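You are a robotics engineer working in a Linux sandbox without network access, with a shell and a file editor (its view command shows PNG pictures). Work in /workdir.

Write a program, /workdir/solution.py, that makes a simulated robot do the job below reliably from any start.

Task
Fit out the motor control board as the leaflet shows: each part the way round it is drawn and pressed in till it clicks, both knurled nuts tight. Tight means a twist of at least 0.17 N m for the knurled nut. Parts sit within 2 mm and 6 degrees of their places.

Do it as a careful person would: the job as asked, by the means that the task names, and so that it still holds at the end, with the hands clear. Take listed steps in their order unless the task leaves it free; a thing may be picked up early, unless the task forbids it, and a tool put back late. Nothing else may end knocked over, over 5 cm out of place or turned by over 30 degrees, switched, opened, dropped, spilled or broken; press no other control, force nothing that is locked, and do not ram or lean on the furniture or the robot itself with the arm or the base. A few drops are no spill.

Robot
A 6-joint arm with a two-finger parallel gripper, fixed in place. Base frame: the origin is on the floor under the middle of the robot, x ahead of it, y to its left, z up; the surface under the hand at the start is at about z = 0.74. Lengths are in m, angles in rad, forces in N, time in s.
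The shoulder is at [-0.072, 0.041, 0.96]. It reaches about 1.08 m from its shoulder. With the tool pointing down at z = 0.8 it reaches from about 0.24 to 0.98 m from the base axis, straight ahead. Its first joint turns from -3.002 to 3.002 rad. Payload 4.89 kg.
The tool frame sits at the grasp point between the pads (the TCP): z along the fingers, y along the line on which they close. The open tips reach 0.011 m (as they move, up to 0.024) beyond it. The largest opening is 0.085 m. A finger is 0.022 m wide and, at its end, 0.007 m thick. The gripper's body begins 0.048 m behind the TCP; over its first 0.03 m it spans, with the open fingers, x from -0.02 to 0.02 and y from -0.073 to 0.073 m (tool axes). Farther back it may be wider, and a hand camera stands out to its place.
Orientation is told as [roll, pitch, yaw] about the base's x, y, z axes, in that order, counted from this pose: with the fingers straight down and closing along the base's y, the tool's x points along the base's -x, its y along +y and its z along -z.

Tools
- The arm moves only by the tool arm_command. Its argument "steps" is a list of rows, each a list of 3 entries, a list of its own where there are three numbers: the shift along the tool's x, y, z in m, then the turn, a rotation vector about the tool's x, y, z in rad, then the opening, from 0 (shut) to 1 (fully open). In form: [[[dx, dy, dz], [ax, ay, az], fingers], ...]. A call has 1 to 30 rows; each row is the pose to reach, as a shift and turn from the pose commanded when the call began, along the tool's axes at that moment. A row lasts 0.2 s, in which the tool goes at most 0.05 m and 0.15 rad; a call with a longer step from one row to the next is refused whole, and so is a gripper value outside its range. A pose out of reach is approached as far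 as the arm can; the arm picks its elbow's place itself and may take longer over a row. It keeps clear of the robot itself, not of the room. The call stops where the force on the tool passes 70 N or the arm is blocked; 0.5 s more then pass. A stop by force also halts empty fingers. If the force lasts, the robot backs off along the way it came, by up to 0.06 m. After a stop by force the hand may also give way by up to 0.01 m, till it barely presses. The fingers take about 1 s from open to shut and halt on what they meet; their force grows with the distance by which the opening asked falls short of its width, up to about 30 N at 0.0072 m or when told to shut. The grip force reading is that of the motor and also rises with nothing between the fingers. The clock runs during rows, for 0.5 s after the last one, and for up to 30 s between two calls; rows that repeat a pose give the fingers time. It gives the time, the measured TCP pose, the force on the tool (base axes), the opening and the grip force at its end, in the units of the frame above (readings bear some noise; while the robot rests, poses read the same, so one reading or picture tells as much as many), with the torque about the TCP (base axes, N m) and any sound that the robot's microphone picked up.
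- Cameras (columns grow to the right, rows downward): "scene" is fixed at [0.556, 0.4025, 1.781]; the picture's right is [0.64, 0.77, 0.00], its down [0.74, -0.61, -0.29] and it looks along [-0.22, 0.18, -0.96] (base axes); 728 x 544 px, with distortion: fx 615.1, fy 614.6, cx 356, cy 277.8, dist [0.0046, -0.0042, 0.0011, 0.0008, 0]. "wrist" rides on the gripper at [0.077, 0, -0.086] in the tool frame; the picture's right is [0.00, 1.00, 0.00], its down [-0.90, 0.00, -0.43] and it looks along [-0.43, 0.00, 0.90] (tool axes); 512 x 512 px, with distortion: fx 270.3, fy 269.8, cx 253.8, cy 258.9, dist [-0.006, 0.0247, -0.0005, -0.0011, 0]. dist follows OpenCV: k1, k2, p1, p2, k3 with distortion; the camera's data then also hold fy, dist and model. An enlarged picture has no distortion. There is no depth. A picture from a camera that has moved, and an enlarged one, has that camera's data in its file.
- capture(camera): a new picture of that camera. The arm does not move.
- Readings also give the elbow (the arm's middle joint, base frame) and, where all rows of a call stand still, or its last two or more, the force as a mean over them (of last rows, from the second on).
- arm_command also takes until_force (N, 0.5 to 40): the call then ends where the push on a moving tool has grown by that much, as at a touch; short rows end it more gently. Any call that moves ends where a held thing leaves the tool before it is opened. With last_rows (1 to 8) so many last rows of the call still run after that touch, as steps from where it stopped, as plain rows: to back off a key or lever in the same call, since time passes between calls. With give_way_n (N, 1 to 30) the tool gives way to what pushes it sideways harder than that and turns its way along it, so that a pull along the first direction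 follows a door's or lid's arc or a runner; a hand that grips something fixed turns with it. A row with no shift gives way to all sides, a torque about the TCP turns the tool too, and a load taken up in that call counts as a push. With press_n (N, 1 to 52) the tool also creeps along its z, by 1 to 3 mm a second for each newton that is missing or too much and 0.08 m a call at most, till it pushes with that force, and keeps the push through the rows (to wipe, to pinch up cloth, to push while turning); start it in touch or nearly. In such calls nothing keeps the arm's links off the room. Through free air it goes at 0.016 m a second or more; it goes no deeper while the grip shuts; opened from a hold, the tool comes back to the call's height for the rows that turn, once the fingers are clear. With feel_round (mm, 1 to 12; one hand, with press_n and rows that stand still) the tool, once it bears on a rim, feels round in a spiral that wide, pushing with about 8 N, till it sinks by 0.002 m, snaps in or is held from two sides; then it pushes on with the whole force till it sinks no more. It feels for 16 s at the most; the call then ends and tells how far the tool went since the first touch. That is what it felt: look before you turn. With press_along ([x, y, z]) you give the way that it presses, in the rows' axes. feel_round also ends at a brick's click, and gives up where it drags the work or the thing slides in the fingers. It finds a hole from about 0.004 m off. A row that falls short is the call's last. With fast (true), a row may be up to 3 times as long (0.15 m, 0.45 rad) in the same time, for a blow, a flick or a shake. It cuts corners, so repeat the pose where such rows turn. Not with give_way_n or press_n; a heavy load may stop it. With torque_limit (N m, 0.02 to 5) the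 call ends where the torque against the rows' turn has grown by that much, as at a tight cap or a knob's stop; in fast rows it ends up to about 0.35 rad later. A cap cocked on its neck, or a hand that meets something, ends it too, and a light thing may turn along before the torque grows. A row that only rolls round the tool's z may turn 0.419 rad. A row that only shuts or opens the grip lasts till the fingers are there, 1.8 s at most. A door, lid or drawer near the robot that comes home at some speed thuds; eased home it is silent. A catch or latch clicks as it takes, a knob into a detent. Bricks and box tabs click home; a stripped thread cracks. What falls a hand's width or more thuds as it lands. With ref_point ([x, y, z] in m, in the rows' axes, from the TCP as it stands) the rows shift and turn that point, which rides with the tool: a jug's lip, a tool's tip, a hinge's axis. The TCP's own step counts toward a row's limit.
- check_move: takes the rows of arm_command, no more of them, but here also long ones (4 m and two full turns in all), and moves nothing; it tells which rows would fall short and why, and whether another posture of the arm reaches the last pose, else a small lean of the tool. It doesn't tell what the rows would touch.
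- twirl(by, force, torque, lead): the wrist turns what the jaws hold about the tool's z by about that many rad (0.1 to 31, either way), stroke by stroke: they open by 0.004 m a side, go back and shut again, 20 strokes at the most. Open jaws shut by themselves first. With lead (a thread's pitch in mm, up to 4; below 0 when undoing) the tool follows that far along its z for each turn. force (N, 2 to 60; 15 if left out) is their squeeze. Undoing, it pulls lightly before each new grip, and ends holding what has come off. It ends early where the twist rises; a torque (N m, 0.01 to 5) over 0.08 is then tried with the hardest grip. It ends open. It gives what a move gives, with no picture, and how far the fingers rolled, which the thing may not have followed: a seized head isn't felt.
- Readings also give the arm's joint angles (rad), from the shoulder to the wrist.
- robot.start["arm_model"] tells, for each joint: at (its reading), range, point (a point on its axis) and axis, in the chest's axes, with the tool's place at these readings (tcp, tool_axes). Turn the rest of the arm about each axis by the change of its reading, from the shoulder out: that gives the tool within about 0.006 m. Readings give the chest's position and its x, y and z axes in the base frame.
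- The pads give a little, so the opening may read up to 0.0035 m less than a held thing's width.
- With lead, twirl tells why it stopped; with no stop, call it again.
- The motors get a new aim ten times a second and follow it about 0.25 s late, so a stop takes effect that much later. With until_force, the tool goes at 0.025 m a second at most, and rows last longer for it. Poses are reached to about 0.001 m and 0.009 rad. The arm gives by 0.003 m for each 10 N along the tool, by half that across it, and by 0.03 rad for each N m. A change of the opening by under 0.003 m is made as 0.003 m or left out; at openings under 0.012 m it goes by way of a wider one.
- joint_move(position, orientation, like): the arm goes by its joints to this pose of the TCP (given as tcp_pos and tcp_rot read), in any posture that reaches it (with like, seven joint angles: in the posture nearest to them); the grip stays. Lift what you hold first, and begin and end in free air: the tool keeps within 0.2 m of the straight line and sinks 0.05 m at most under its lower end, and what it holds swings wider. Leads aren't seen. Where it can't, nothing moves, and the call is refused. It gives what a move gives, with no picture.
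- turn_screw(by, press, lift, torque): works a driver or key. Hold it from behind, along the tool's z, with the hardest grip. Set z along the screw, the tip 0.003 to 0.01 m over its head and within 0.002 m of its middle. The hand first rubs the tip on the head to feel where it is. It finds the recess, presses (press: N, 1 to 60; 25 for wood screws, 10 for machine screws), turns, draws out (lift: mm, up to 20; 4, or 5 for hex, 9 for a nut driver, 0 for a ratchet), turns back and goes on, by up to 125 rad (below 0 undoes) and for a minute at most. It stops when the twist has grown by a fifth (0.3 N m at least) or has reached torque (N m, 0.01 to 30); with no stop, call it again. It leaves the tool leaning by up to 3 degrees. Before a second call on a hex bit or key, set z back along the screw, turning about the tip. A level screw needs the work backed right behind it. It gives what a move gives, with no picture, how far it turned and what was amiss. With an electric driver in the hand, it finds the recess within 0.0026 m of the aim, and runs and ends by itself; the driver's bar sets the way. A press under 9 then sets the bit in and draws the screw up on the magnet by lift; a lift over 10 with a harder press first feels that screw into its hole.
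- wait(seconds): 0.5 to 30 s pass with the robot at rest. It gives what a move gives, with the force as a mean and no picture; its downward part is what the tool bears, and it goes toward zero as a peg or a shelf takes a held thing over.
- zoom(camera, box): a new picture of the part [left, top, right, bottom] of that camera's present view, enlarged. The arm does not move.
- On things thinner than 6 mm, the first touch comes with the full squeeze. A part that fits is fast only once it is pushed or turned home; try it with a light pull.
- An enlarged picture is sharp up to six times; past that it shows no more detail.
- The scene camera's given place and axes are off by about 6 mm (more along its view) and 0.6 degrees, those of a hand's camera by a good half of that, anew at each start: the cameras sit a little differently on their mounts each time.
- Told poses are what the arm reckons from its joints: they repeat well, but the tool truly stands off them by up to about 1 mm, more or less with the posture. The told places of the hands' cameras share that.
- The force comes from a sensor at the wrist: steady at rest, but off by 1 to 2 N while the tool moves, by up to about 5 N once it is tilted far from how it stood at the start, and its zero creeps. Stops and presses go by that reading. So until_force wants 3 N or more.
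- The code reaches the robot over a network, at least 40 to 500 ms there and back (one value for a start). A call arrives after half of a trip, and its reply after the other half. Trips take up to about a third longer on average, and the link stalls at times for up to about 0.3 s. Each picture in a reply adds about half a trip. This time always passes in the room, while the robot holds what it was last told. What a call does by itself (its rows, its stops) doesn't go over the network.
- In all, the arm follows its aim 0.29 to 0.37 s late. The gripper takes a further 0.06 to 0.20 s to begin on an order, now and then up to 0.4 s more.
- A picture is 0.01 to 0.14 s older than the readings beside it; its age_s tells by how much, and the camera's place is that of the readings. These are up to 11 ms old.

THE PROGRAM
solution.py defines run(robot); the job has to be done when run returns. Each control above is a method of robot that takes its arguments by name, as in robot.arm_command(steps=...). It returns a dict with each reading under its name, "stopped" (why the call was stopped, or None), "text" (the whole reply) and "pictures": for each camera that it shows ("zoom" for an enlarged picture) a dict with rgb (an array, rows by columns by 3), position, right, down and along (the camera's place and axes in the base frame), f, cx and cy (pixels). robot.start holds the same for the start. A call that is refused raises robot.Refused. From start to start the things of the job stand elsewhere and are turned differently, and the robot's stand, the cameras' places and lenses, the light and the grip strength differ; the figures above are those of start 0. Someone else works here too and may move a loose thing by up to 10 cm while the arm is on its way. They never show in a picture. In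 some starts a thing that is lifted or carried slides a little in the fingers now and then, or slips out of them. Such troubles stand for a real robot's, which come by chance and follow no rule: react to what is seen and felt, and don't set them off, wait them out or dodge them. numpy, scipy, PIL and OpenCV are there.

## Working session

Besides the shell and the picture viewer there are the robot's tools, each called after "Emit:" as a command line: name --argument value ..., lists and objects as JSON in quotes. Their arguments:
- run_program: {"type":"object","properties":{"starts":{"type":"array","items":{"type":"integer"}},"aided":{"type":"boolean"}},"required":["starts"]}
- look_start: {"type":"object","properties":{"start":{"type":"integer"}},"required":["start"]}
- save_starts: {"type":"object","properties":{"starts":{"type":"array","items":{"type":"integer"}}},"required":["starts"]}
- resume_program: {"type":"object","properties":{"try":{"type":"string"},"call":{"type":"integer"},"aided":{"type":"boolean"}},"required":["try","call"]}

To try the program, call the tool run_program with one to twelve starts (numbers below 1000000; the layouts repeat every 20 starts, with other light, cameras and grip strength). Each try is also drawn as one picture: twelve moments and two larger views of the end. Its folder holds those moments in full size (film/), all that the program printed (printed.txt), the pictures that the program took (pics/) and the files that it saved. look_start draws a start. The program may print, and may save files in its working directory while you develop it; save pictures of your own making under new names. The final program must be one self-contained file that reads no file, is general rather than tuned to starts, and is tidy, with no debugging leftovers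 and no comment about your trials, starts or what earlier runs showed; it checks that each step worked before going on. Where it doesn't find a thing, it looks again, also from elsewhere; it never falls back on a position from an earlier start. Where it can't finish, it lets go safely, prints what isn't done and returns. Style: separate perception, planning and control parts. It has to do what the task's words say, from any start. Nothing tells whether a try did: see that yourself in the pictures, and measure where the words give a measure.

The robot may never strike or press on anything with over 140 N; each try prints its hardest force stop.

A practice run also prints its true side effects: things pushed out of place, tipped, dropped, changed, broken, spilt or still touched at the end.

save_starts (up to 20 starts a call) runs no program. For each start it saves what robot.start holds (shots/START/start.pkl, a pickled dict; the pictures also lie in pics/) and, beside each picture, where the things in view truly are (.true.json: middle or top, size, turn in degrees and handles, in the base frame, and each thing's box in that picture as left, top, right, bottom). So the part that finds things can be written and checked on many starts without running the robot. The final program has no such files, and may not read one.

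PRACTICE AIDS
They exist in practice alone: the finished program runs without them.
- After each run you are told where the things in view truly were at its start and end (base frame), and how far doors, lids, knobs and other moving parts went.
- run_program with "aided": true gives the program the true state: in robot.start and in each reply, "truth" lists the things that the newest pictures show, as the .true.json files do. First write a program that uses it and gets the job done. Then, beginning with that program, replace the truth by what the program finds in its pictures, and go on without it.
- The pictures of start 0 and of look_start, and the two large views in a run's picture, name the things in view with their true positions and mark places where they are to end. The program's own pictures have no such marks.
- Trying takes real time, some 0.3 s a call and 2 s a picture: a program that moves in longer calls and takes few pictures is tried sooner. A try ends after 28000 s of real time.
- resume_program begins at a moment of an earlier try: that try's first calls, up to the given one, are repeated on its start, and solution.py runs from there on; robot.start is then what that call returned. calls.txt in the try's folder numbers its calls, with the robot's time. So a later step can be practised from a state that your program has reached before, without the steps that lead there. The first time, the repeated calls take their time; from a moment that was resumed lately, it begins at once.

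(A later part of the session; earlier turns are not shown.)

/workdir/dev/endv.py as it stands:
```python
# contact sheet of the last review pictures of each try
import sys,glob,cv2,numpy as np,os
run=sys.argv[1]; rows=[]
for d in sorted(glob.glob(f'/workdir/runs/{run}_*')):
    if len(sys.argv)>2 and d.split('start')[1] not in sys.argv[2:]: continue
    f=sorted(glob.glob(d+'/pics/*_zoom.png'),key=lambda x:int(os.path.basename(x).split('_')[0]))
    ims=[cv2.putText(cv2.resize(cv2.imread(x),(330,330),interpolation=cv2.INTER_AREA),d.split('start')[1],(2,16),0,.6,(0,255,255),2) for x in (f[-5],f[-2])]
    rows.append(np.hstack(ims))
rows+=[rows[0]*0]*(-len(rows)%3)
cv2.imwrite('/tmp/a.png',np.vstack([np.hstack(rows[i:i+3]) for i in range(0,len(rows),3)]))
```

Emit:
run_program --starts '[111,115,84,29]'

```text
start 111: the program ran to its end; ended at 2834 s after 1214 calls; force stops 0; side effects: none; picture: runs/037_start111/film.png
truly, at the start (base frame, m): control board chassis middle [0.638, -0.215, 0.771], turned -90.0 degrees; fan bridge middle [0.489, -0.557, 0.748], turned 113.0 degrees; motor driver middle [0.5, 0.077, 0.751], turned -139.0 degrees; terminal block middle [0.554, 0.012, 0.754], turned 3.0 degrees; motor driver middle [0.519, 0.17, 0.751], turned 144.0 degrees; terminal block middle [0.652, 0.058, 0.762], turned -90.0 degrees; motor driver middle [0.717, 0.123, 0.756], turned 5.0 degrees; terminal block middle [0.699, 0.015, 0.754], turned -67.0 degrees; motor driver middle [0.489, 0.0, 0.751], turned 178.0 degrees; terminal block middle [0.61, -0.064, 0.754], turned -134.0 degrees; flat fuse middle [0.868, -0.468, 0.742], turned -163.0 degrees; flat fuse middle [0.521, -0.305, 0.742], turned -76.0 degrees; flat fuse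 middle [0.673, -0.591, 0.75], turned -102.0 degrees; relay middle [0.619, -0.393, 0.761], turned 12.0 degrees; processor card middle [0.716, 0.076, 0.761], turned -90.0 degrees; radio card middle [0.715, -0.025, 0.768], turned -90.0 degrees
truly, at the end (base frame, m): control board chassis middle [0.638, -0.215, 0.771], turned -90.0 degrees; fan bridge middle [0.643, -0.195, 0.794], turned 90.0 degrees; motor driver middle [0.644, -0.179, 0.767], turned -90.0 degrees; terminal block middle [0.682, -0.243, 0.769], turned -90.0 degrees; motor driver middle [0.644, -0.243, 0.767], turned -90.0 degrees; terminal block middle [0.682, -0.147, 0.769], turned -90.0 degrees; motor driver middle [0.644, -0.147, 0.767], turned -90.0 degrees; terminal block middle [0.682, -0.179, 0.769], turned -90.0 degrees; motor driver middle [0.644, -0.211, 0.767], turned -90.0 degrees; terminal block middle [0.682, -0.211, 0.769], turned -90.0 degrees; flat fuse middle [0.684, -0.293, 0.766], turned 90.0 degrees; flat fuse middle [0.657, -0.292, 0.766], turned -90.0 degrees; flat fuse middle [0.63, -0.293, 0.766], turned 90.0 degrees; relay middle [0.597, -0.287, 0.772], turned -90.0 degrees; processor card middle [0.6, -0.159, 0.768], turned -90.0 degrees; radio card middle [0.599, -0.223, 0.775], turned -90.0 degrees
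looked again at ['relay', 'terminal block'] missing []
Trouble with the motor driver: the part slipped from the fingers.
Trouble with the motor driver: the part slipped from the fingers.
Trouble with the motor driver: the part slipped from the fingers.
Trouble with the terminal block: the fingers met something.
[]
pics 311 real 3271 cpu 128 peak MB 342

start 115: the program ran to its end; ended at 2607 s after 1134 calls; force stops 0; side effects: none; picture: runs/037_start115/film.png
truly, at the start (base frame, m): control board chassis middle [0.679, 0.319, 0.771], turned 48.0 degrees; fan bridge middle [0.846, -0.025, 0.753], turned -178.0 degrees; motor driver middle [0.361, 0.456, 0.751], turned -78.0 degrees; terminal block middle [0.479, 0.277, 0.746], turned 99.0 degrees; motor driver middle [0.402, 0.485, 0.751], turned -21.0 degrees; terminal block middle [0.583, 0.537, 0.754], turned 127.0 degrees; motor driver middle [0.477, 0.447, 0.756], turned -165.0 degrees; terminal block middle [0.525, 0.518, 0.754], turned 152.0 degrees; motor driver middle [0.434, 0.428, 0.751], turned 149.0 degrees; terminal block middle [0.641, 0.464, 0.754], turned 23.0 degrees; flat fuse middle [1.056, 0.332, 0.742], turned -51.0 degrees; flat fuse middle [0.825, 0.214, 0.75], turned 88.0 degrees; flat fuse middle [0.764, 0.058, 0.746], turned 178.0 degrees; relay middle [0.693, 0.136, 0.755], turned -158.0 degrees; processor card middle [0.47, 0.536, 0.756], turned -142.0 degrees; radio card middle [0.629, 0.523, 0.768], turned -45.0 degrees
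truly, at the end (base frame, m): control board chassis middle [0.678, 0.319, 0.771], turned 48.0 degrees; fan bridge middle [0.661, 0.308, 0.794], turned 49.0 degrees; motor driver middle [0.65, 0.296, 0.767], turned 48.0 degrees; terminal block middle [0.6, 0.297, 0.769], turned 49.0 degrees; motor driver middle [0.692, 0.344, 0.767], turned 49.0 degrees; terminal block middle [0.664, 0.369, 0.769], turned 48.0 degrees; motor driver middle [0.629, 0.272, 0.767], turned 48.0 degrees; terminal block middle [0.643, 0.345, 0.769], turned 49.0 degrees; motor driver middle [0.671, 0.32, 0.767], turned 48.0 degrees; terminal block middle [0.622, 0.321, 0.769], turned 48.0 degrees; flat fuse middle [0.696, 0.408, 0.766], turned 48.0 degrees; flat fuse middle [0.716, 0.39, 0.766], turned 48.0 degrees; flat fuse middle [0.736, 0.372, 0.766], turned -132.0 degrees; relay middle [0.757, 0.346, 0.772], turned 48.0 degrees; processor card middle [0.669, 0.251, 0.767], turned 49.0 degrees; radio card middle [0.713, 0.299, 0.775], turned 49.0 degrees
looked again at ['relay', 'terminal block'] missing []
Trouble with the motor driver: the jaws did not close on the part.
[]
pics 287 real 3123 cpu 125 peak MB 370

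start 84: the program ran to its end; ended at 2579 s after 1182 calls; force stops 0; side effects: none; picture: runs/037_start84/film.png
truly, at the start (base frame, m): control board chassis middle [0.749, 0.274, 0.771], turned 4.0 degrees; fan bridge middle [0.834, -0.085, 0.755], turned -150.0 degrees; motor driver middle [0.647, 0.635, 0.751], turned -30.0 degrees; terminal block middle [0.619, 0.394, 0.746], turned -124.0 degrees; motor driver middle [0.635, 0.561, 0.751], turned -66.0 degrees; terminal block middle [0.783, 0.583, 0.754], turned 145.0 degrees; motor driver middle [0.704, 0.376, 0.748], turned 83.0 degrees; terminal block middle [0.832, 0.544, 0.754], turned -32.0 degrees; motor driver middle [0.706, 0.519, 0.756], turned 109.0 degrees; terminal block middle [0.83, 0.431, 0.754], turned 7.0 degrees; flat fuse middle [0.653, 0.075, 0.742], turned 68.0 degrees; flat fuse middle [0.683, 0.121, 0.746], turned -91.0 degrees; flat fuse middle [0.718, -0.056, 0.75], turned 75.0 degrees; relay middle [0.861, 0.107, 0.761], turned 54.0 degrees; processor card middle [0.866, 0.576, 0.761], turned -90.0 degrees; radio card middle [0.865, 0.475, 0.768], turned -90.0 degrees
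truly, at the end (base frame, m): control board chassis middle [0.749, 0.273, 0.771], turned 4.0 degrees; fan bridge middle [0.729, 0.278, 0.794], turned 4.0 degrees; motor driver middle [0.745, 0.279, 0.767], turned 4.0 degrees; terminal block middle [0.71, 0.315, 0.769], turned 5.0 degrees; motor driver middle [0.777, 0.281, 0.767], turned 4.0 degrees; terminal block middle [0.774, 0.319, 0.769], turned 4.0 degrees; motor driver middle [0.681, 0.275, 0.767], turned 4.0 degrees; terminal block middle [0.742, 0.317, 0.769], turned 4.0 degrees; motor driver middle [0.713, 0.277, 0.767], turned 4.0 degrees; terminal block middle [0.678, 0.312, 0.769], turned 4.0 degrees; flat fuse middle [0.824, 0.325, 0.766], turned 4.0 degrees; flat fuse middle [0.826, 0.298, 0.766], turned 4.0 degrees; flat fuse middle [0.828, 0.271, 0.766], turned -176.0 degrees; relay middle [0.824, 0.238, 0.771], turned 4.0 degrees; processor card middle [0.696, 0.231, 0.767], turned 4.0 degrees; radio card middle [0.76, 0.235, 0.775], turned 4.0 degrees
looked again at ['relay', 'terminal block'] missing []
Trouble with the motor driver: the part does not lie as it did.
Trouble with the terminal block: the part slipped from the fingers.
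Trouble with the terminal block: the jaws did not close on the part.
Trouble with the terminal block: the part slipped from the fingers.
Trouble with the knurled nut: the part slipped from the fingers.
[]
pics 303 real 3194 cpu 124 peak MB 353

start 29: the program ran to its end; ended at 2514 s after 1074 calls; force stops 0; side effects: none; picture: runs/037_start29/film.png
truly, at the start (base frame, m): control board chassis middle [0.639, 0.334, 0.771], turned -45.0 degrees; fan bridge middle [0.954, 0.206, 0.755], turned -131.0 degrees; motor driver middle [0.323, 0.444, 0.751], turned 44.0 degrees; terminal block middle [0.407, 0.434, 0.754], turned 77.0 degrees; motor driver middle [0.336, 0.428, 0.751], turned -140.0 degrees; terminal block middle [0.401, 0.526, 0.754], turned -38.0 degrees; motor driver middle [0.491, 0.436, 0.756], turned -111.0 degrees; terminal block middle [0.495, 0.498, 0.762], turned 45.0 degrees; motor driver middle [0.575, 0.462, 0.756], turned 82.0 degrees; terminal block middle [0.519, 0.288, 0.746], turned 89.0 degrees; flat fuse middle [0.968, 0.347, 0.742], turned -54.0 degrees; flat fuse middle [0.576, 0.247, 0.742], turned -29.0 degrees; flat fuse middle [0.735, 0.144, 0.75], turned -15.0 degrees; relay middle [0.76, 0.22, 0.765], turned 45.0 degrees; processor card middle [0.488, 0.595, 0.761], turned -45.0 degrees; radio card middle [0.559, 0.523, 0.768], turned -45.0 degrees
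truly, at the end (base frame, m): control board chassis middle [0.638, 0.334, 0.771], turned -45.0 degrees; fan bridge middle [0.629, 0.352, 0.794], turned 135.0 degrees; motor driver middle [0.662, 0.319, 0.767], turned -45.0 degrees; terminal block middle [0.644, 0.391, 0.769], turned -45.0 degrees; motor driver middle [0.639, 0.341, 0.767], turned -45.0 degrees; terminal block middle [0.689, 0.345, 0.769], turned -45.0 degrees; terminal block middle [0.621, 0.413, 0.769], turned -45.0 degrees; motor driver middle [0.617, 0.364, 0.767], turned -45.0 degrees; terminal block middle [0.667, 0.368, 0.769], turned -45.0 degrees; flat fuse middle [0.726, 0.312, 0.766], turned -45.0 degrees; flat fuse middle [0.707, 0.292, 0.766], turned 135.0 degrees; flat fuse middle [0.688, 0.273, 0.766], turned 135.0 degrees; relay middle [0.66, 0.254, 0.772], turned -45.0 degrees; processor card middle [0.571, 0.347, 0.767], turned -45.0 degrees; radio card middle [0.616, 0.301, 0.775], turned -45.0 degrees; knurled nut middle [0.579, 0.402, 0.797], turned -23.0 degrees
looked again at ['relay', 'knurled nut', 'terminal block'] missing []
Trouble with the red fuse: the part slipped from the fingers.
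[]
pics 276 real 3073 cpu 119 peak MB 363
```

```bash
cd /workdir/dev; python3 final.py; cp ../solution.py final_v3.py; sed -n 60,200p p2_models.py; ls /workdir /workdir/*.md /workdir/*.txt 2>/dev/null; python3 endv.py 037
```

```text
unused globals ['_']
unused local look {'T'}
unused local clarity {'T'}
unused attrs []
lines 2754 longest 120
        end = rounded(side * 70, 0, 16, 18, 7)
        inboard = side * end[:, 0] < 70
        end[inboard] = rounded(side * 70, 0, 16, 18, 0.05)[inboard]
        hole = np.c_[side * 70 + 3.6 * np.cos(around), 3.6 * np.sin(around)]
        solids += [block(side * 41.35, 0, 41.3, 18, 0, 4, ORANGE), tube(end, hole, 0, 4, ORANGE)]
    return solids


def nut_solids():
    solids = [tube(circle(0, 0, d, 24), circle(0, 0, 7.5, 24), *z, MIRROR)
              for d, z in ((24.1, (4, 14)), (13.4, (0, 4)))]
    return [Solid([(q, m if np.ptp(q[:, 2]) else SILVER, bevel) for q, m, bevel in s.faces], s.bounds) for s in solids]


PCB_TOP, SOCKET_HEIGHT, MAT_TOP, HOLDER_TOP = 14.0, 8.7, 8.0, 16.4
SEAT, SHOULDER, POST_TOP = PCB_TOP + SOCKET_HEIGHT, PCB_TOP + 32.2, PCB_TOP + 50
WALL = 212.0  # how far behind the front foot of the leaflet the wall is taken to be
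COLUMNS = (-68, -36, -4, 28)
POSTS = ((-90, 6), (50, 6))
FUSE_PADS = ((YELLOW, -8), (SKY, 19), (RED, 46))
FUSE_HOLDERS, RADIO_HOLDER = ((-79.5, -68), (-22, -68), (35.5, -68)), (55, 67)


def sockets(x, y, length, width, rows, z, material, turned=False):
    """One socket, or two that lie the given distance apart."""
    places = [(x + d, y, width, length) if turned else (x, y + d, length, width) for d in {-rows / 2, rows / 2}]
    return [socket(*place, z, z + SOCKET_HEIGHT, material, 1.86, 0.86) for place in places]


def board_solids():
    z = PCB_TOP
    solids = [prism(rounded(0, 0, 210, 140, 7), 0, 8, BLACK), block(0, 0, 196, 124, z - 1.6, z, PCB)]
    solids += sockets(-56, -38, 46.7, 5.1, 15.2, z, BLACK) + sockets(8, -38, 23.1, 5.1, 0, z, BLACK)
    solids += sockets(72, -41, 20.45, 5.1, 16, z, BLACK)
    marks = [(-84, -38, 3.7, 8.1, WHITE), (8, -46, 16.2, 4.2, WHITE), (72, -58.5, 24.2, 4.2, WHITE)]
    for x in COLUMNS:
        solids += sockets(x, 6, 23.1, 5.1, 12.7, z, BLACK) + sockets(x, 44, 22.3, 10.7, 0, z, GREEN)
        marks += [(x - 14.7, 6, 3.7, 8.1, WHITE), (x, 53.5, 21.1, 3, ORANGE)]
    for colour, y in FUSE_PADS:
        solids += sockets(78, y, 18.6, 5.1, 0, z, BLACK)
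        marks.append((78, y, 26.1, 14.2, colour))
    solids += [decal(rectangle(*mark[:4]), z, mark[4]) for mark in marks]
    for post in POSTS:
        solids += [prism(circle(*post, 9, 12), z, SHOULDER, GOLD),
                   prism(circle(*post, 6, 12), SHOULDER, POST_TOP, METAL)]
    solids += [prism(circle(x, y, 4.7, 8), z, z + 1, METAL) for x in (-93, 93) for y in (-57, 57)]
    return solids + [prism(circle(x, -54, 8, 12), z, z + 10.6, BLACK) for x in (28, 40)]


def mat_solids():
    return [block(0, 0, 240, 220, 0, MAT_TOP, MAT), decal(rectangle(0, -103, 90, 9), MAT_TOP, WHITE)]


def left_mat_solids():
    solids = mat_solids() + sockets(-45, 68.4, 46.7, 5.1, 15.2, MAT_TOP, WHITE)
    for i in range(4):
        solids += sockets(56 * i - 84, 4.4, 22.3, 10.7, 0, MAT_TOP, WHITE, i == 2)
        solids += sockets(56 * i - 84, -62, 23.1, 5.1, 12.7, MAT_TOP, WHITE, i == 1)
    return solids + sockets(*RADIO_HOLDER, 23.1, 5.1, 0, MAT_TOP, WHITE)


def right_mat_solids():
    solids = mat_solids() + sockets(-78, -5, 20.45, 5.1, 16, MAT_TOP, WHITE, True)
    for place in FUSE_HOLDERS:
        solids += sockets(*place, 18.6, 5.1, 0, MAT_TOP, WHITE)
    return solids + [block(x, 66, 6, 24, MAT_TOP, MAT_TOP + 7, WHITE) for x in (-45, 45)]


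def leaflet_solids():
    """A card folded like a tent; its front foot runs along x through the origin."""
    def at(x, up, side):
        return x, 138 + side * 138 * (1 - up), 265 * up

    xs, ups = np.linspace(-210, 210, 7), np.linspace(0, 1, 6)
    quads = [[at(a, c, -1), at(b, c, -1), at(b, d, -1), at(a, d, -1)]
             for a, b in zip(xs, xs[1:]) for c, d in zip(ups, ups[1:])]
    quads += [[at(210 * s, c, -s), at(210 * s, c, s), at(210 * s, d, s), at(210 * s, d, -s)]
              for s in (-1, 1) for c, d in zip(ups, 0.999 * ups[1:])]
    return [Solid([(np.array(quad), CARD, 0.0) for quad in quads])]


def finger_tip(gap):
    """How far the finger tips reach beyond the TCP at this opening."""
    return np.sqrt(0.0575 ** 2 - (gap / 2 - 0.0057) ** 2) - 0.0333


@cache
def pads_shape(gap):
    """The two finger pads as they look, in the tool's frame."""
    middle = finger_tip(gap) / MM - 18.2
    outline = rounded(0, middle, 22, 37.4, 4.7)
    outline[:8] = rounded(0, middle, 22, 37.4, 0.05)[:8]
    solids = []
    for side in (-1, 1):
        for near, far, material in ((0, 1.55, BLACK), (1.55, 6.6, PAD)):
            layer = prism(outline, *sorted(side * (gap / MM / 2 + d) for d in (near, far)), material)
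            solids.append(Solid([(q[:, [0, 2, 1]] * [1, -1, 1], m, bevel) for q, m, bevel in layer.faces]))
    return Shape(solids)


@dataclass
class Grip:
    """A block of a part (mm) that the jaws can squeeze along one of the part's axes.

    spin turns the block about the part's z; least is the smallest area of it that the pads may cover.
    """
    axis: int
    low: tuple
    high: tuple
    cost: float = 0.0
    spin: float = 0.0
    least: float = 6.0


@dataclass(eq=False)
class Kind:
    """rests: the ways in which it can be set down, as (direction of down, turns left till upright).

    twins: turns after which it is the same again. disguises: turns about its core after which it only
    looks much the same. lean: how far the hand may lean while fitting it. telltale: colours that give it away.
    """
    name: str
    shape: Shape
    telltale: tuple = ()
    grips: tuple = ()
    rests: tuple = (((0, 0, -1), 0),)
    twins: tuple = (np.eye(4),)
    lean: float = 25 * DEG
    core: tuple = (0, 0, 0)
    disguises: tuple = (rot(EZ * np.pi),)


def all_round(low, high, top=None):
    return Grip(0, low, high), Grip(1, low, high), Grip(2, (*low[:2], top[0]), (*high[:2], top[1]), 3)


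def card_kind(name, solids, telltale, length, width):
    side = np.arctan2(width / 2 - 6, 11.8)
    grips = (Grip(1, (-4.5, -6, 4.1), (7.5, 6, 15.9)), Grip(0, (-4.5, -6, 4.1), (7.5, 6, 15.9), 0.6),
             Grip(0, (length[0], -width / 2, 1), (length[1], width / 2, 4.1), 0.3),
             Grip(1, (length[0], -width / 2, 0), (length[1], width / 2, 4.1), 0.8),
/workdir:
dev
pics
runs
shots
solution.py
start0
```

View /tmp/a.png

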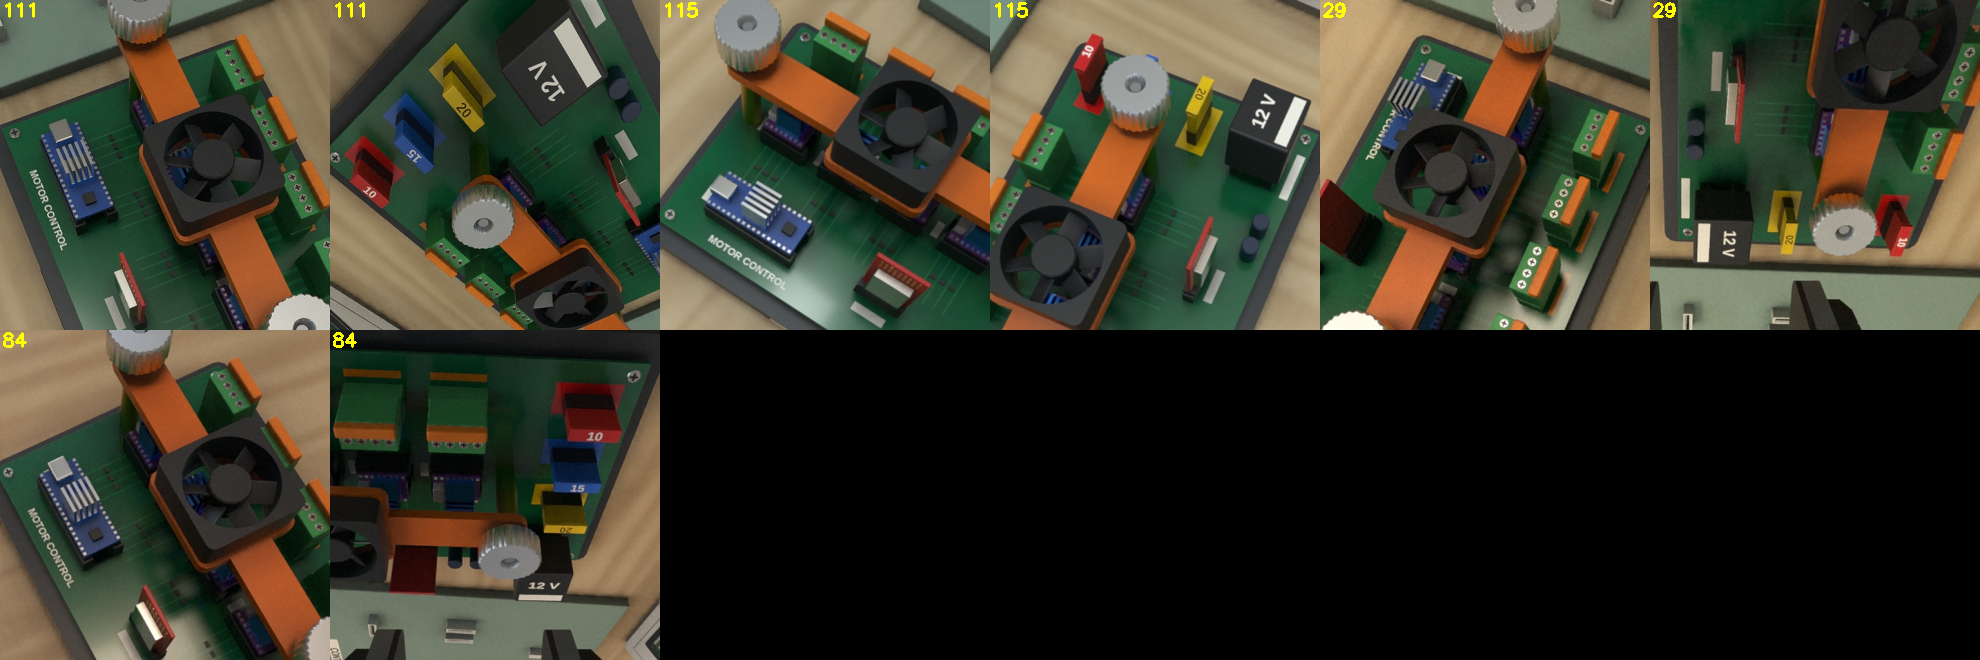

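```bash
cd /workdir; ls pics | head -40; ls start0 start0/pics; ls shots | head -30; ls runs/002_start0 runs/002_start0/pics | head -40; sed -n 1,58p dev/p2_models.py; sed -n 200,270p dev/p2_models.py
```

```text
start0:
pics

start0/pics:
000_scene.json
000_scene.png
000_wrist.json
000_wrist.png
0
1
10
11
12
13
14
15
16
17
18
19
2
3
4
5
6
7
8
9
runs/002_start0:
calls.txt
film
film.png
pics
printed.txt
solution.py

runs/002_start0/pics:
000_scene.json
000_scene.png
000_wrist.json
000_wrist.png
001_zoom.json
001_zoom.png
002_zoom.json
002_zoom.png
003_zoom.json
003_zoom.png
004_zoom.json
004_zoom.png
005_zoom.json
005_zoom.png


def unbounded(solid):
    return Solid(solid.faces)


def unseen(solid):
    return Solid([], solid.bounds)


def pin_row(count, span, y):
    pins = [unbounded(block(x, y, 0.64, 0.64, -6, 0, GOLD)) for x in np.linspace(-span / 2, span / 2, count)]
    return pins + [unseen(block(0, y, span + 0.64, 0.64, -6, 0, GOLD))]


def plug_in_card(count, rows, length, width, colour, sink_colour):
    """Two pin headers under a small circuit board that carries a heat sink."""
    solids = [block(0, 0, length, width, 2.5, 4.1, colour, 0.2), unseen(block(1.5, 0, 12, 12, 4.1, 15.9, sink_colour)),
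              unbounded(block(1.5, 0, 12, 12, 4.1, 6.9, sink_colour))]
    solids += [unbounded(block(1.5, (i - 2) * 2.68, 12, 1.28, 6.9, 15.9, sink_colour)) for i in range(5)]
    for y in (-rows / 2, rows / 2):
        solids += [block(0, y, length, 2.5, 0, 2.5, BLACK)] + pin_row(count, length - 2.4, y)
    return solids


def driver_solids():
    return plug_in_card(8, 12.7, 20.25, 15.25, PURPLE, BLUE) + [block(-7.6, 0, 4.8, 8, 4.1, 8.45, WHITE, 0.4)]


def processor_solids():
    return plug_in_card(17, 15.2, 43.75, 17.9, NAVY, METAL) + [
        block(-17.9, 0, 9.7, 8.4, 4.1, 7.8, METAL, 0.7), block(15.4, 0, 4.9, 4.9, 4.1, 5.9, BLACK)]


def terminal_solids():
    solids = [block(0, 0, 21, 12.9, 0, 15, GREEN, 0.5), block(0, 4.26, 20.9, 4.35, 15, 19, ORANGE, 0.5),
              block(0, 0, 18, 6.4, -5.75, 0, GREEN), block(0, 0, 18, 6.4, -7, -5.75, GREEN, taper=0.7)]
    return solids + [decal(circle((i - 1.5) * 5, -1.9, 3.5, 8), 15, METAL) for i in range(4)]


def radio_solids():
    return pin_row(8, 17.9, 0) + [block(0, 0, 21.9, 5.8, 0, 3, BLACK), block(0, 0, 21.9, 1.62, 3, 29.9, RED, 0.2),
                                  block(0, -2.6, 16, 3.58, 5.8, 21.9, METAL, 0.4)]


def relay_solids():
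    blades = [block(x, y, 6.2, 0.8, -7.4, 0, GOLD) for x in (-5, 5) for y in (-8, 8)]
    return blades + [block(0, 0, 25.9, 25.8, 0, 23.8, BLACK, 0.8), decal(rectangle(0, -8.5, 22.3, 5.2), 23.8, WHITE)]


def fuse_solids(colour):
    blades = [block(x, 0, 5.3, 0.7, -6.5, 0, METAL) for x in (-4.6, 4.6)]
    return blades + [block(0, 0, 18.9, 4.5, 0, 11, colour, 0.4), block(0, 0, 18.9, 5.6, 11, 13, colour, 0.4)]


def bridge_solids():
    solids = [prism(rounded(0, 0, 41.4, 41.4, 3), 0, 4, ORANGE), prism(rounded(0, 0, 40.2, 40.2, 2.8), 4, 16, BLACK)]
    around = (np.arange(16) + 8.5) * np.pi / 8
             Grip(1, (length[0], -width / 2, 0), (length[1], width / 2, 4.1), 0.8),
             Grip(2, (-4.5, -6, -6), (7.5, 6, 15.9), 3))
    rests = (((0, 0, -1), 0), *(((0, s * np.cos(side), np.sin(side)), 1) for s in (-1, 1)))
    return Kind(name, Shape(solids, 1.007), telltale, grips, rests, core=EZ * 7 * MM)


HALF_TURN = (np.eye(4), pose(rot(EZ * np.pi)))
CUBE_TURNS = [A @ B @ C for A in (np.eye(3), rot(EZ * np.pi / 2)) for B in (np.roll(np.eye(3), k, 0) for k in range(3))
              for C in (np.eye(3), rot(EX * np.pi), rot(EY * np.pi), rot(EZ * np.pi))]
BLOCK_RESTS = (((0, 0, -1), 0), ((0, -1, 0), 1), ((0, 1, 0), 1), ((-1, 0, 0), 1), ((1, 0, 0), 1))

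DRIVER = card_kind("motor driver", driver_solids(), (PURPLE, BLUE), (-10.15, 10.15), 15.3)
PROCESSOR = card_kind("processor card", processor_solids(), (NAVY,), (-22.75, 21.9), 17.9)
TERMINAL = Kind("terminal block", Shape(terminal_solids(), 1.002), (GREEN,),
                all_round((-10.5, -6.5, 0), (10.5, 6.5, 15), (-7, 19)), BLOCK_RESTS,
                core=EZ * 7.5 * MM, disguises=CUBE_TURNS[1:4])
RELAY = Kind("relay", Shape(relay_solids()), (BLACK,), all_round((-13, -13, 0), (13, 13, 24), (-7.5, 24)), BLOCK_RESTS,
             core=EZ * 11.9 * MM, disguises=CUBE_TURNS[1:])
RADIO = Kind("radio card", Shape(radio_solids()), (RED,),
             (Grip(1, (-8, -4.4, 5.8), (8, 0.8, 22)), Grip(0, (-11, -0.8, 3), (11, 0.8, 30), 1),
              Grip(0, (-11, -2.9, 0), (11, 2.9, 3), 2), Grip(0, (-8, -4.4, 5.8), (8, -0.8, 22), 2, least=2)),
             (((0, -1, 0), 1), ((0, 1, 0.08), 1)), lean=60 * DEG, core=EZ * 14 * MM)
FUSES = [Kind(f"{name} fuse", Shape(fuse_solids(colour)), (colour,),
              (Grip(0, (-9.45, -2.3, 0), (9.45, 2.3, 13)), Grip(1, (-9.45, -2.85, 7), (9.45, 2.85, 13), 0.3),
               Grip(1, (-7.2, -0.35, -6.5), (7.2, 0.35, 0), 2), Grip(2, (-7.2, -0.6, -6.5), (7.2, 0.6, 13), 3)),
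              (((0, -1, -0.05), 1), ((0, 1, -0.05), 1)), HALF_TURN, 60 * DEG,
              EZ * 6.5 * MM, (rot(EX * np.pi),))
         for name, (colour, _) in zip(("yellow", "blue", "red"), FUSE_PADS)]
BRIDGE = Kind("fan bridge", Shape(bridge_solids()), (ORANGE, BLACK),
              (Grip(1, (-17, -20, 4), (17, 20, 16)), Grip(0, (-20, -17, 4), (20, 17, 16), 0.5)),
              BLOCK_RESTS[:3], HALF_TURN, disguises=())
NUT = Kind("knurled nut", PolishedShape(nut_solids()), (SILVER,),
           tuple(Grip(1, (-3, -12, 4), (3, 12, 14), spin=a * DEG) for a in range(0, 180, 30)),
           (BLOCK_RESTS[0], *BLOCK_RESTS[3:]), tuple(pose(rot(EZ * a * DEG)) for a in range(0, 360, 45)), lean=1 * DEG,
           core=EZ * 9 * MM, disguises=(rot(EX * np.pi),))
BOARD = Kind("board", Shape(board_solids()), (PCB, BLACK))
MATS = [Kind(f"{side} mat", Shape(solids), (MAT,), disguises=[rot(EZ * k * np.pi / 2) for k in (1, 2, 3)])
        for side, solids in (("left", left_mat_solids()), ("right", right_mat_solids()))]
LEAFLET = Kind("leaflet", Shape(leaflet_solids()), disguises=())
LEAFLET_FOOT = Shape([decal(rectangle(0, 0, 520, 56), 0, WOOD), decal(rectangle(0, 20, 420, 40), 1, CARD)])

# The leaflet's steps in their order: each part with its place on the board. The models above
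# are built the way round in which the leaflet draws them.
STEPS = [[(kind, pose(p=np.array(place) * MM)) for kind, place in step] for step in (
    [(DRIVER, (x, 6, SEAT)) for x in COLUMNS],
    [(TERMINAL, (x, 44, SEAT)) for x in COLUMNS],
    [(RADIO, (8, -38, SEAT)), (PROCESSOR, (-56, -38, SEAT))],
    [(kind, (78, y, SEAT)) for kind, (_, y) in zip(FUSES, FUSE_PADS)] + [(RELAY, (72, -41, SEAT))],
    [(BRIDGE, (-20, 6, SHOULDER))],
    [(NUT, (*post, SHOULDER + 4)) for post in POSTS])]
PLACES = [place for step in STEPS for place in step]
PART_KINDS = list(dict.fromkeys(kind for kind, _ in PLACES))

# The holders on the mats in which a thin part can be stood for a new grip, as (holder, mat, place on the mat).
HOLDERS = {kind: [(Kind("holder", Shape([socket(0, 0, length, 5.45, MAT_TOP - HOLDER_TOP, 0, WHITE, 1.9, 0.95)])), mat,
                   pose(p=np.array([*place, HOLDER_TOP]) * MM)) for place in places]
           for kinds, length, mat, places in (([RADIO], 23.55, MATS[0], [RADIO_HOLDER]),
                                              (FUSES, 19.05, MATS[1], FUSE_HOLDERS))
           for kind in kinds}
```

```bash
cd /workdir; python3 - <<'E'
import cv2,glob,numpy as np
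f=sorted(glob.glob('runs/002_start0/pics/*_zoom.png')); print(len(f),[cv2.imread(x).shape for x in f[:3]])
ims=[cv2.putText(cv2.resize(cv2.imread(x),(400,300)),x.split('/')[-1][:3],(2,14),0,.5,(0,255,255),1) for x in f]
ims+=[ims[0]*0]*(-len(ims)%4)
cv2.imwrite('/tmp/a.png',np.vstack([np.hstack(ims[i:i+4]) for i in range(0,len(ims),4)]))
E
ls runs/003_start4/pics runs/004_start4/pics | grep png | tr '\n' ' ' | cut -c1-1500; ls -la pics; cat shots/0/pics/000_scene.true.json | head -c 2500
```

```text
5 [(543, 728, 3), (543, 728, 3), (543, 728, 3)]
000_scene.png 000_wrist.png 000_scene.png 000_wrist.png 001_zoom.png 002_zoom.png 003_zoom.png 004_zoom.png 005_zoom.png 006_zoom.png 007_zoom.png 008_zoom.png 009_zoom.png 013_wrist.png 
total 8
drwxr-xr-x 2 agent agent 4096 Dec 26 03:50 .
drwxr-xr-x 7 agent agent 4096 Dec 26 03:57 ..
{"time_s": 0.0, "things": [{"name": "control board chassis", "centre": [0.315, 0.688, 0.771], "size": [0.21, 0.14, 0.063], "yaw": 0.0, "tilt": 0, "foot_top_z": [0.74, 0.803], "box": [337, 184, 471, 316]}, {"name": "fan bridge", "centre": [0.622, 0.818, 0.755], "size": [0.156, 0.042, 0.016], "yaw": 108.0, "tilt": 5, "foot_top_z": [0.739, 0.771], "box": [557, 294, 604, 372]}, {"name": "motor driver", "centre": [-0.012, 0.608, 0.756], "size": [0.02, 0.016, 0.022], "yaw": 118.0, "tilt": 98, "foot_top_z": [0.746, 0.765], "box": [249, 138, 264, 152]}, {"name": "terminal block", "centre": [0.006, 0.682, 0.754], "size": [0.021, 0.013, 0.026], "yaw": -71.0, "tilt": 90, "foot_top_z": [0.748, 0.761], "box": [284, 121, 302, 137]}, {"name": "motor driver", "centre": [0.02, 0.601, 0.756], "size": [0.02, 0.016, 0.022], "yaw": -65.0, "tilt": 98, "foot_top_z": [0.746, 0.765], "box": [256, 154, 271, 168]}, {"name": "terminal block", "centre": [0.12, 0.651, 0.754],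 "size": [0.021, 0.013, 0.026], "yaw": -159.0, "tilt": 90, "foot_top_z": [0.748, 0.761], "box": [311, 172, 326, 190]}, {"name": "motor driver", "centre": [0.404, 0.581, 0.751], "size": [0.02, 0.016, 0.022], "yaw": 111.0, "tilt": 180, "foot_top_z": [0.74, 0.762], "box": [384, 315, 397, 330]}, {"name": "terminal block", "centre": [0.106, 0.725, 0.754], "size": [0.021, 0.013, 0.026], "yaw": -121.0, "tilt": 90, "foot_top_z": [0.748, 0.761], "box": [338, 145, 351, 160]}, {"name": "motor driver", "centre": [0.195, 0.572, 0.751], "size": [0.02, 0.016, 0.022], "yaw": 107.0, "tilt": 180, "foot_top_z": [0.74, 0.762], "box": [303, 230, 316, 245]}, {"name": "terminal block", "centre": [0.236, 0.523, 0.746], "size": [0.021, 0.013, 0.026], "yaw": 107.0, "tilt": 90, "foot_top_z": [0.74, 0.753], "box": [294, 265, 312, 281]}, {"name": "flat fuse", "centre": [0.68, 0.542, 0.742], "size": [0.019, 0.006, 0.02], "yaw": 66.0, "tilt": 87, "foot_top_z": [0.739, 0.746], "box": [478, 461, 492, 477]}, {"name": "flat fuse", "centre": [0.445, 0.591, 0.75], "size": [0.019, 0.006, 0.02], "yaw": 129.0, "tilt": 87, "foot_top_z": [0.747, 0.754], "box": [405, 331, 417, 344]}, {"name": "flat fuse", "centre": [0.533, 0.568, 0.742], "size": [0.019, 0.006, 0.02], "yaw": -35.0, "tilt": 87, "foot_top_z": [0.739, 0.746], "box": [428, 381, 441, 393]}, {"name": "relay", "centre": [0.334, 0.573, 0.753], "size": [0.026, 0.026, 0.032], "yaw": -4.0, "tilt": 90, "foot_top_z": [0.74, 0.766], "box": [349, 282, 370, 306]}, {"name": "processor card", "centre": [0.024
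```

View /tmp/a.png

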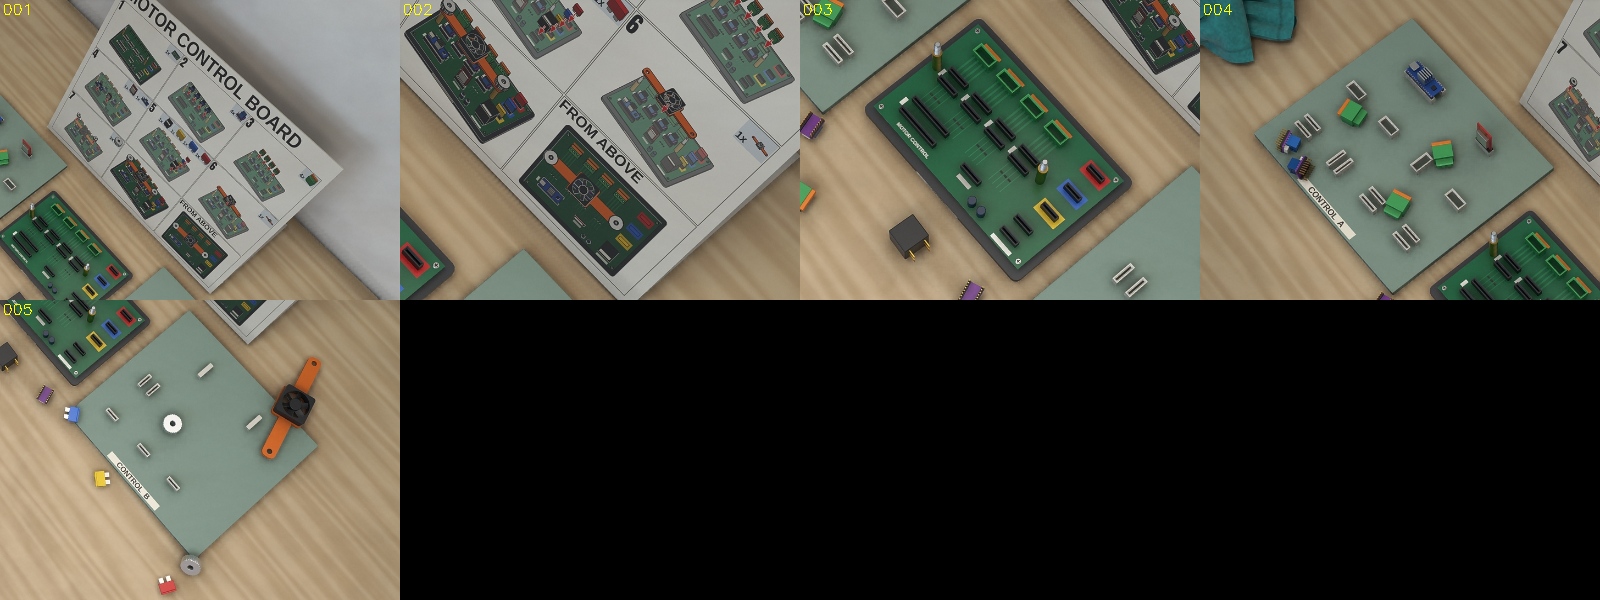

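```bash
cd /workdir; python3 - <<'E'
import cv2,glob,numpy as np
f=sorted(glob.glob('runs/004_start4/pics/*_zoom.png')); print(len(f),[cv2.imread(x).shape for x in f[:3]])
ims=[cv2.putText(cv2.imread(x),x.split('/')[-1][:3],(2,14),0,.5,(0,255,255),1) for x in f]
ims+=[ims[0]*0]*(-len(ims)%3)
cv2.imwrite('/tmp/a.png',np.vstack([np.hstack(ims[i:i+3]) for i in range(0,len(ims),3)]))
E
```

```text
9 [(543, 728, 3), (543, 728, 3), (543, 728, 3)]
```

View /tmp/a.png

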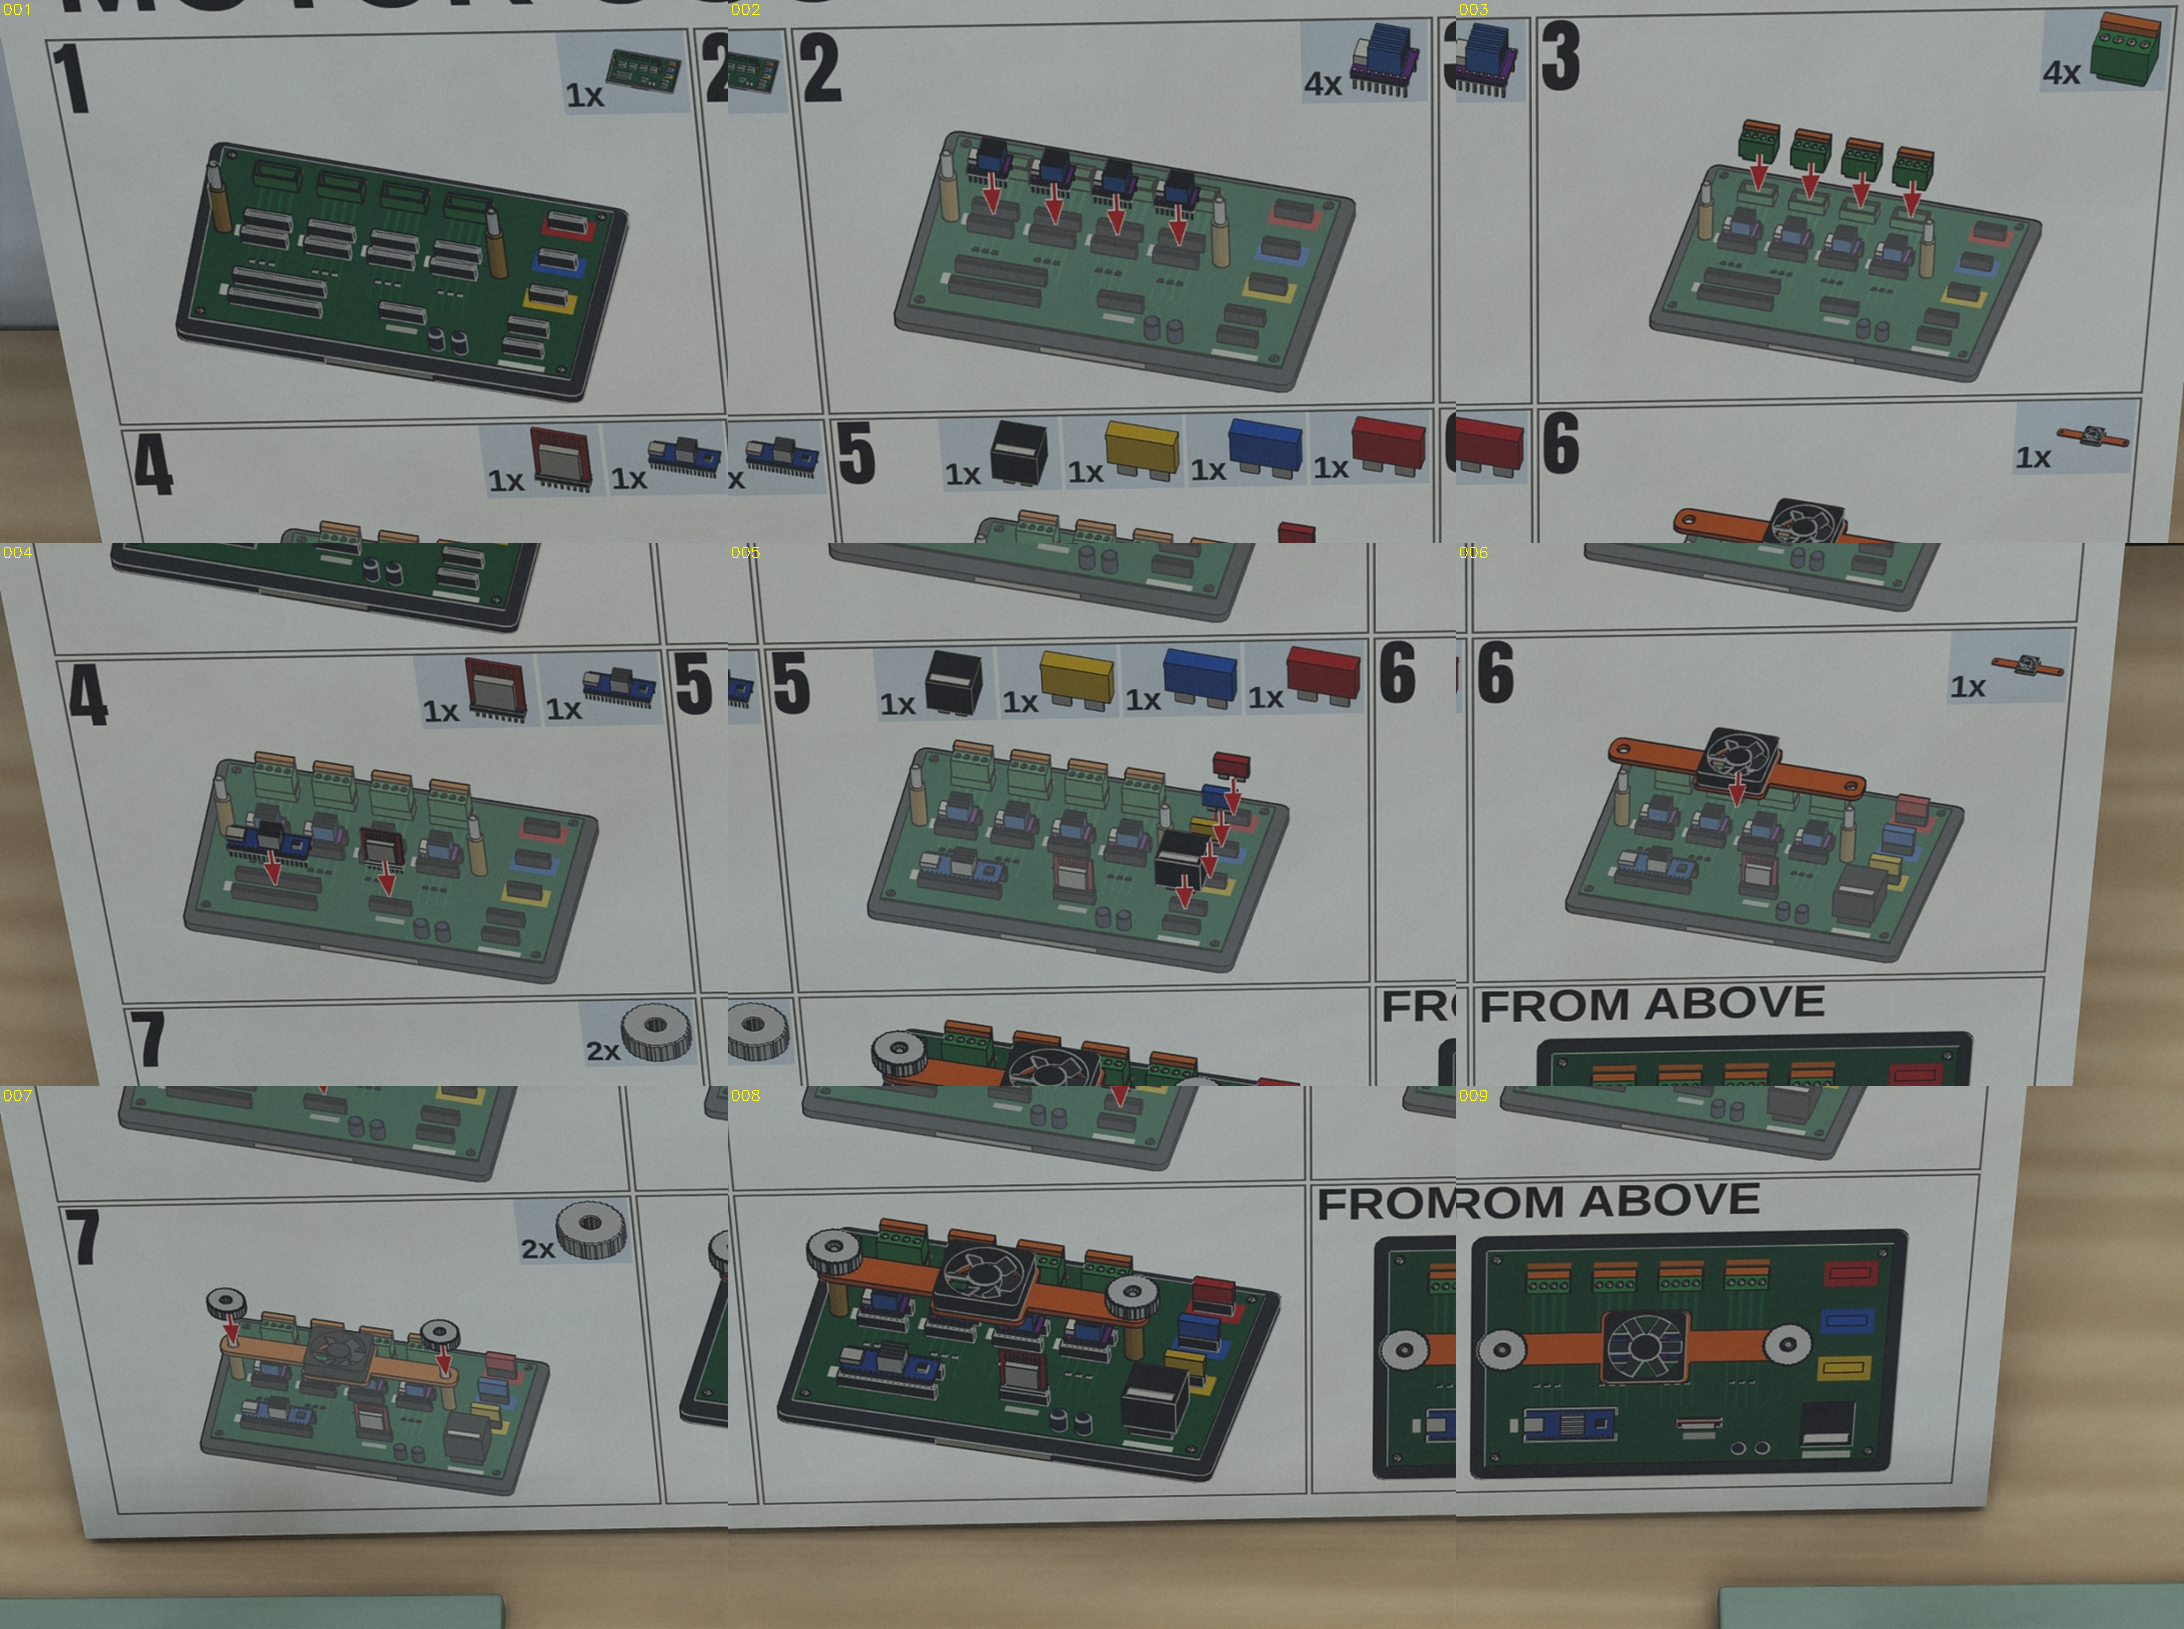

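```bash
cd /workdir; cmp solution.py dev/final_v3.py && diff dev/final_v2.py solution.py
```

```text
991a992,996
> def evident(fit):
>     """Whether a fit of a lying part leaves no doubt that it is there."""
>     return fit.edges > 0.66 and fit.colour > 0.6
> 
> 
1443,1444c1448,1449
< def leg(A, B):
<     """Poses from A to B that spin the hand the way round that its last joint allows."""
---
> def course(A, B):
>     """The leans and spins at both ends, the way round that the arm's last joint allows, and the rows it takes."""
1450c1455,1460
<     n = 3 * int(np.ceil(max(distance_between(A, B) / 0.045, turn / 0.14, 0.5)))
---
>     return lean_a, lean_b, spin_a, spin, int(np.ceil(max(distance_between(A, B) / 0.045, turn / 0.14, 0.5)))
> 
> 
> def leg(A, B):
>     """Poses from A to B, three for each row."""
>     lean_a, lean_b, spin_a, spin, rows = course(A, B)
1452c1462,1487
<                  A[:3, 3] + s * (B - A)[:3, 3]) for s in np.arange(1, n + 1) / n]
---
>                  A[:3, 3] + s * (B - A)[:3, 3]) for s in np.arange(1, 3 * rows + 1) / (3 * rows)]
> 
> 
> def uprighted(T):
>     return pose(rot(EZ * swing_and_spin(T)[1]) @ DOWN, T[:3, 3])
> 
> 
> def low_detours(A, B, floor):
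>     """Lists of poses to pass with a load, those first on which it would fall the least far."""
>     def level(T, share, height):
>         return pose(T[:3, :3], np.r_[(A + share * (B - A))[:2, 3], floor + height])
> 
>     def risk(vias):
>         stops = [A] + vias + [B]
>         return sum((course(a, b)[-1] + 1) * np.mean((np.linspace(a[2, 3], b[2, 3], 5) - floor) ** 3)
>                    for a, b in zip(stops, stops[1:]))
> 
>     lowest = max(min(A[2, 3], B[2, 3]) - floor, 55 * MM)
>     ways = [[]]
>     for height in np.arange(lowest, 0.13, 14 * MM):
>         for a, b in ((A, B), (uprighted(A), uprighted(B))):
>             first = level(a, 0, max(height, A[2, 3] - floor))
>             ways += [[first], [level(a, 0.4, height)]]
>             for share in (0.4, 0.7, 1):
>                 ways += [[level(b, share, height)], [first, level(b, share, height)]]
>     return sorted(ways, key=risk)
1459,1460c1494
<         R = rot(EZ * swing_and_spin(T)[1]) @ DOWN if upright else T[:3, :3]
<         return pose(R, [p[0], p[1], max(p[2], floor + height)])
---
>         return pose((uprighted(T) if upright else T)[:3, :3], [p[0], p[1], max(p[2], floor + height)])
1478c1512
< def plan_way(space, A, B, hand, margin=12 * MM):
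---
> def plan_way(space, A, B, hand, laden=False, margin=12 * MM):
1487c1521
<     for vias in detours(A, B, space.floor):
---
>     for vias in itertools.chain(low_detours(A, B, space.floor) if laden else (), detours(A, B, space.floor)):
1962c1996
<         way = plan_way(space, self.tool, target, self.boxes())
---
>         way = plan_way(space, self.tool, target, self.boxes(), laden=len(self.load.centre) > 0)
2155a2190,2198
>     def check_round(self, point, reach=0.15):
>         """Looks whether the loose parts round a point still lie as they did, and finds anew those that do not."""
>         world = self.world
>         for thing in [thing for thing in world.loose if np.linalg.norm((thing.middle - point)[:2]) < reach]:
>             for shot in () if thing.doubt else self.eyes.look(thing.middle, thing.kind.shape.radius + 16 * MM, 0.19):
>                 fit, _ = fit_lying(thing.kind, thing.T, self.eyes.view(shot, world.known(thing)))
>                 if not evident(fit) or distance_between(fit.T, thing.T) > 3 * MM:
>                     self.look_again(thing)
> 
2279c2322
<         seen = fit.edges > 0.66 and fit.colour > 0.6
---
>         seen = evident(fit)
2614c2657
<                 troubles += 1
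---
>                 troubles, point = troubles + 1, self.arm.tool[:3, 3]
2618a2662,2663
>                     if troubles % 4 == 2:
>                         self.survey.check_round(point)
```

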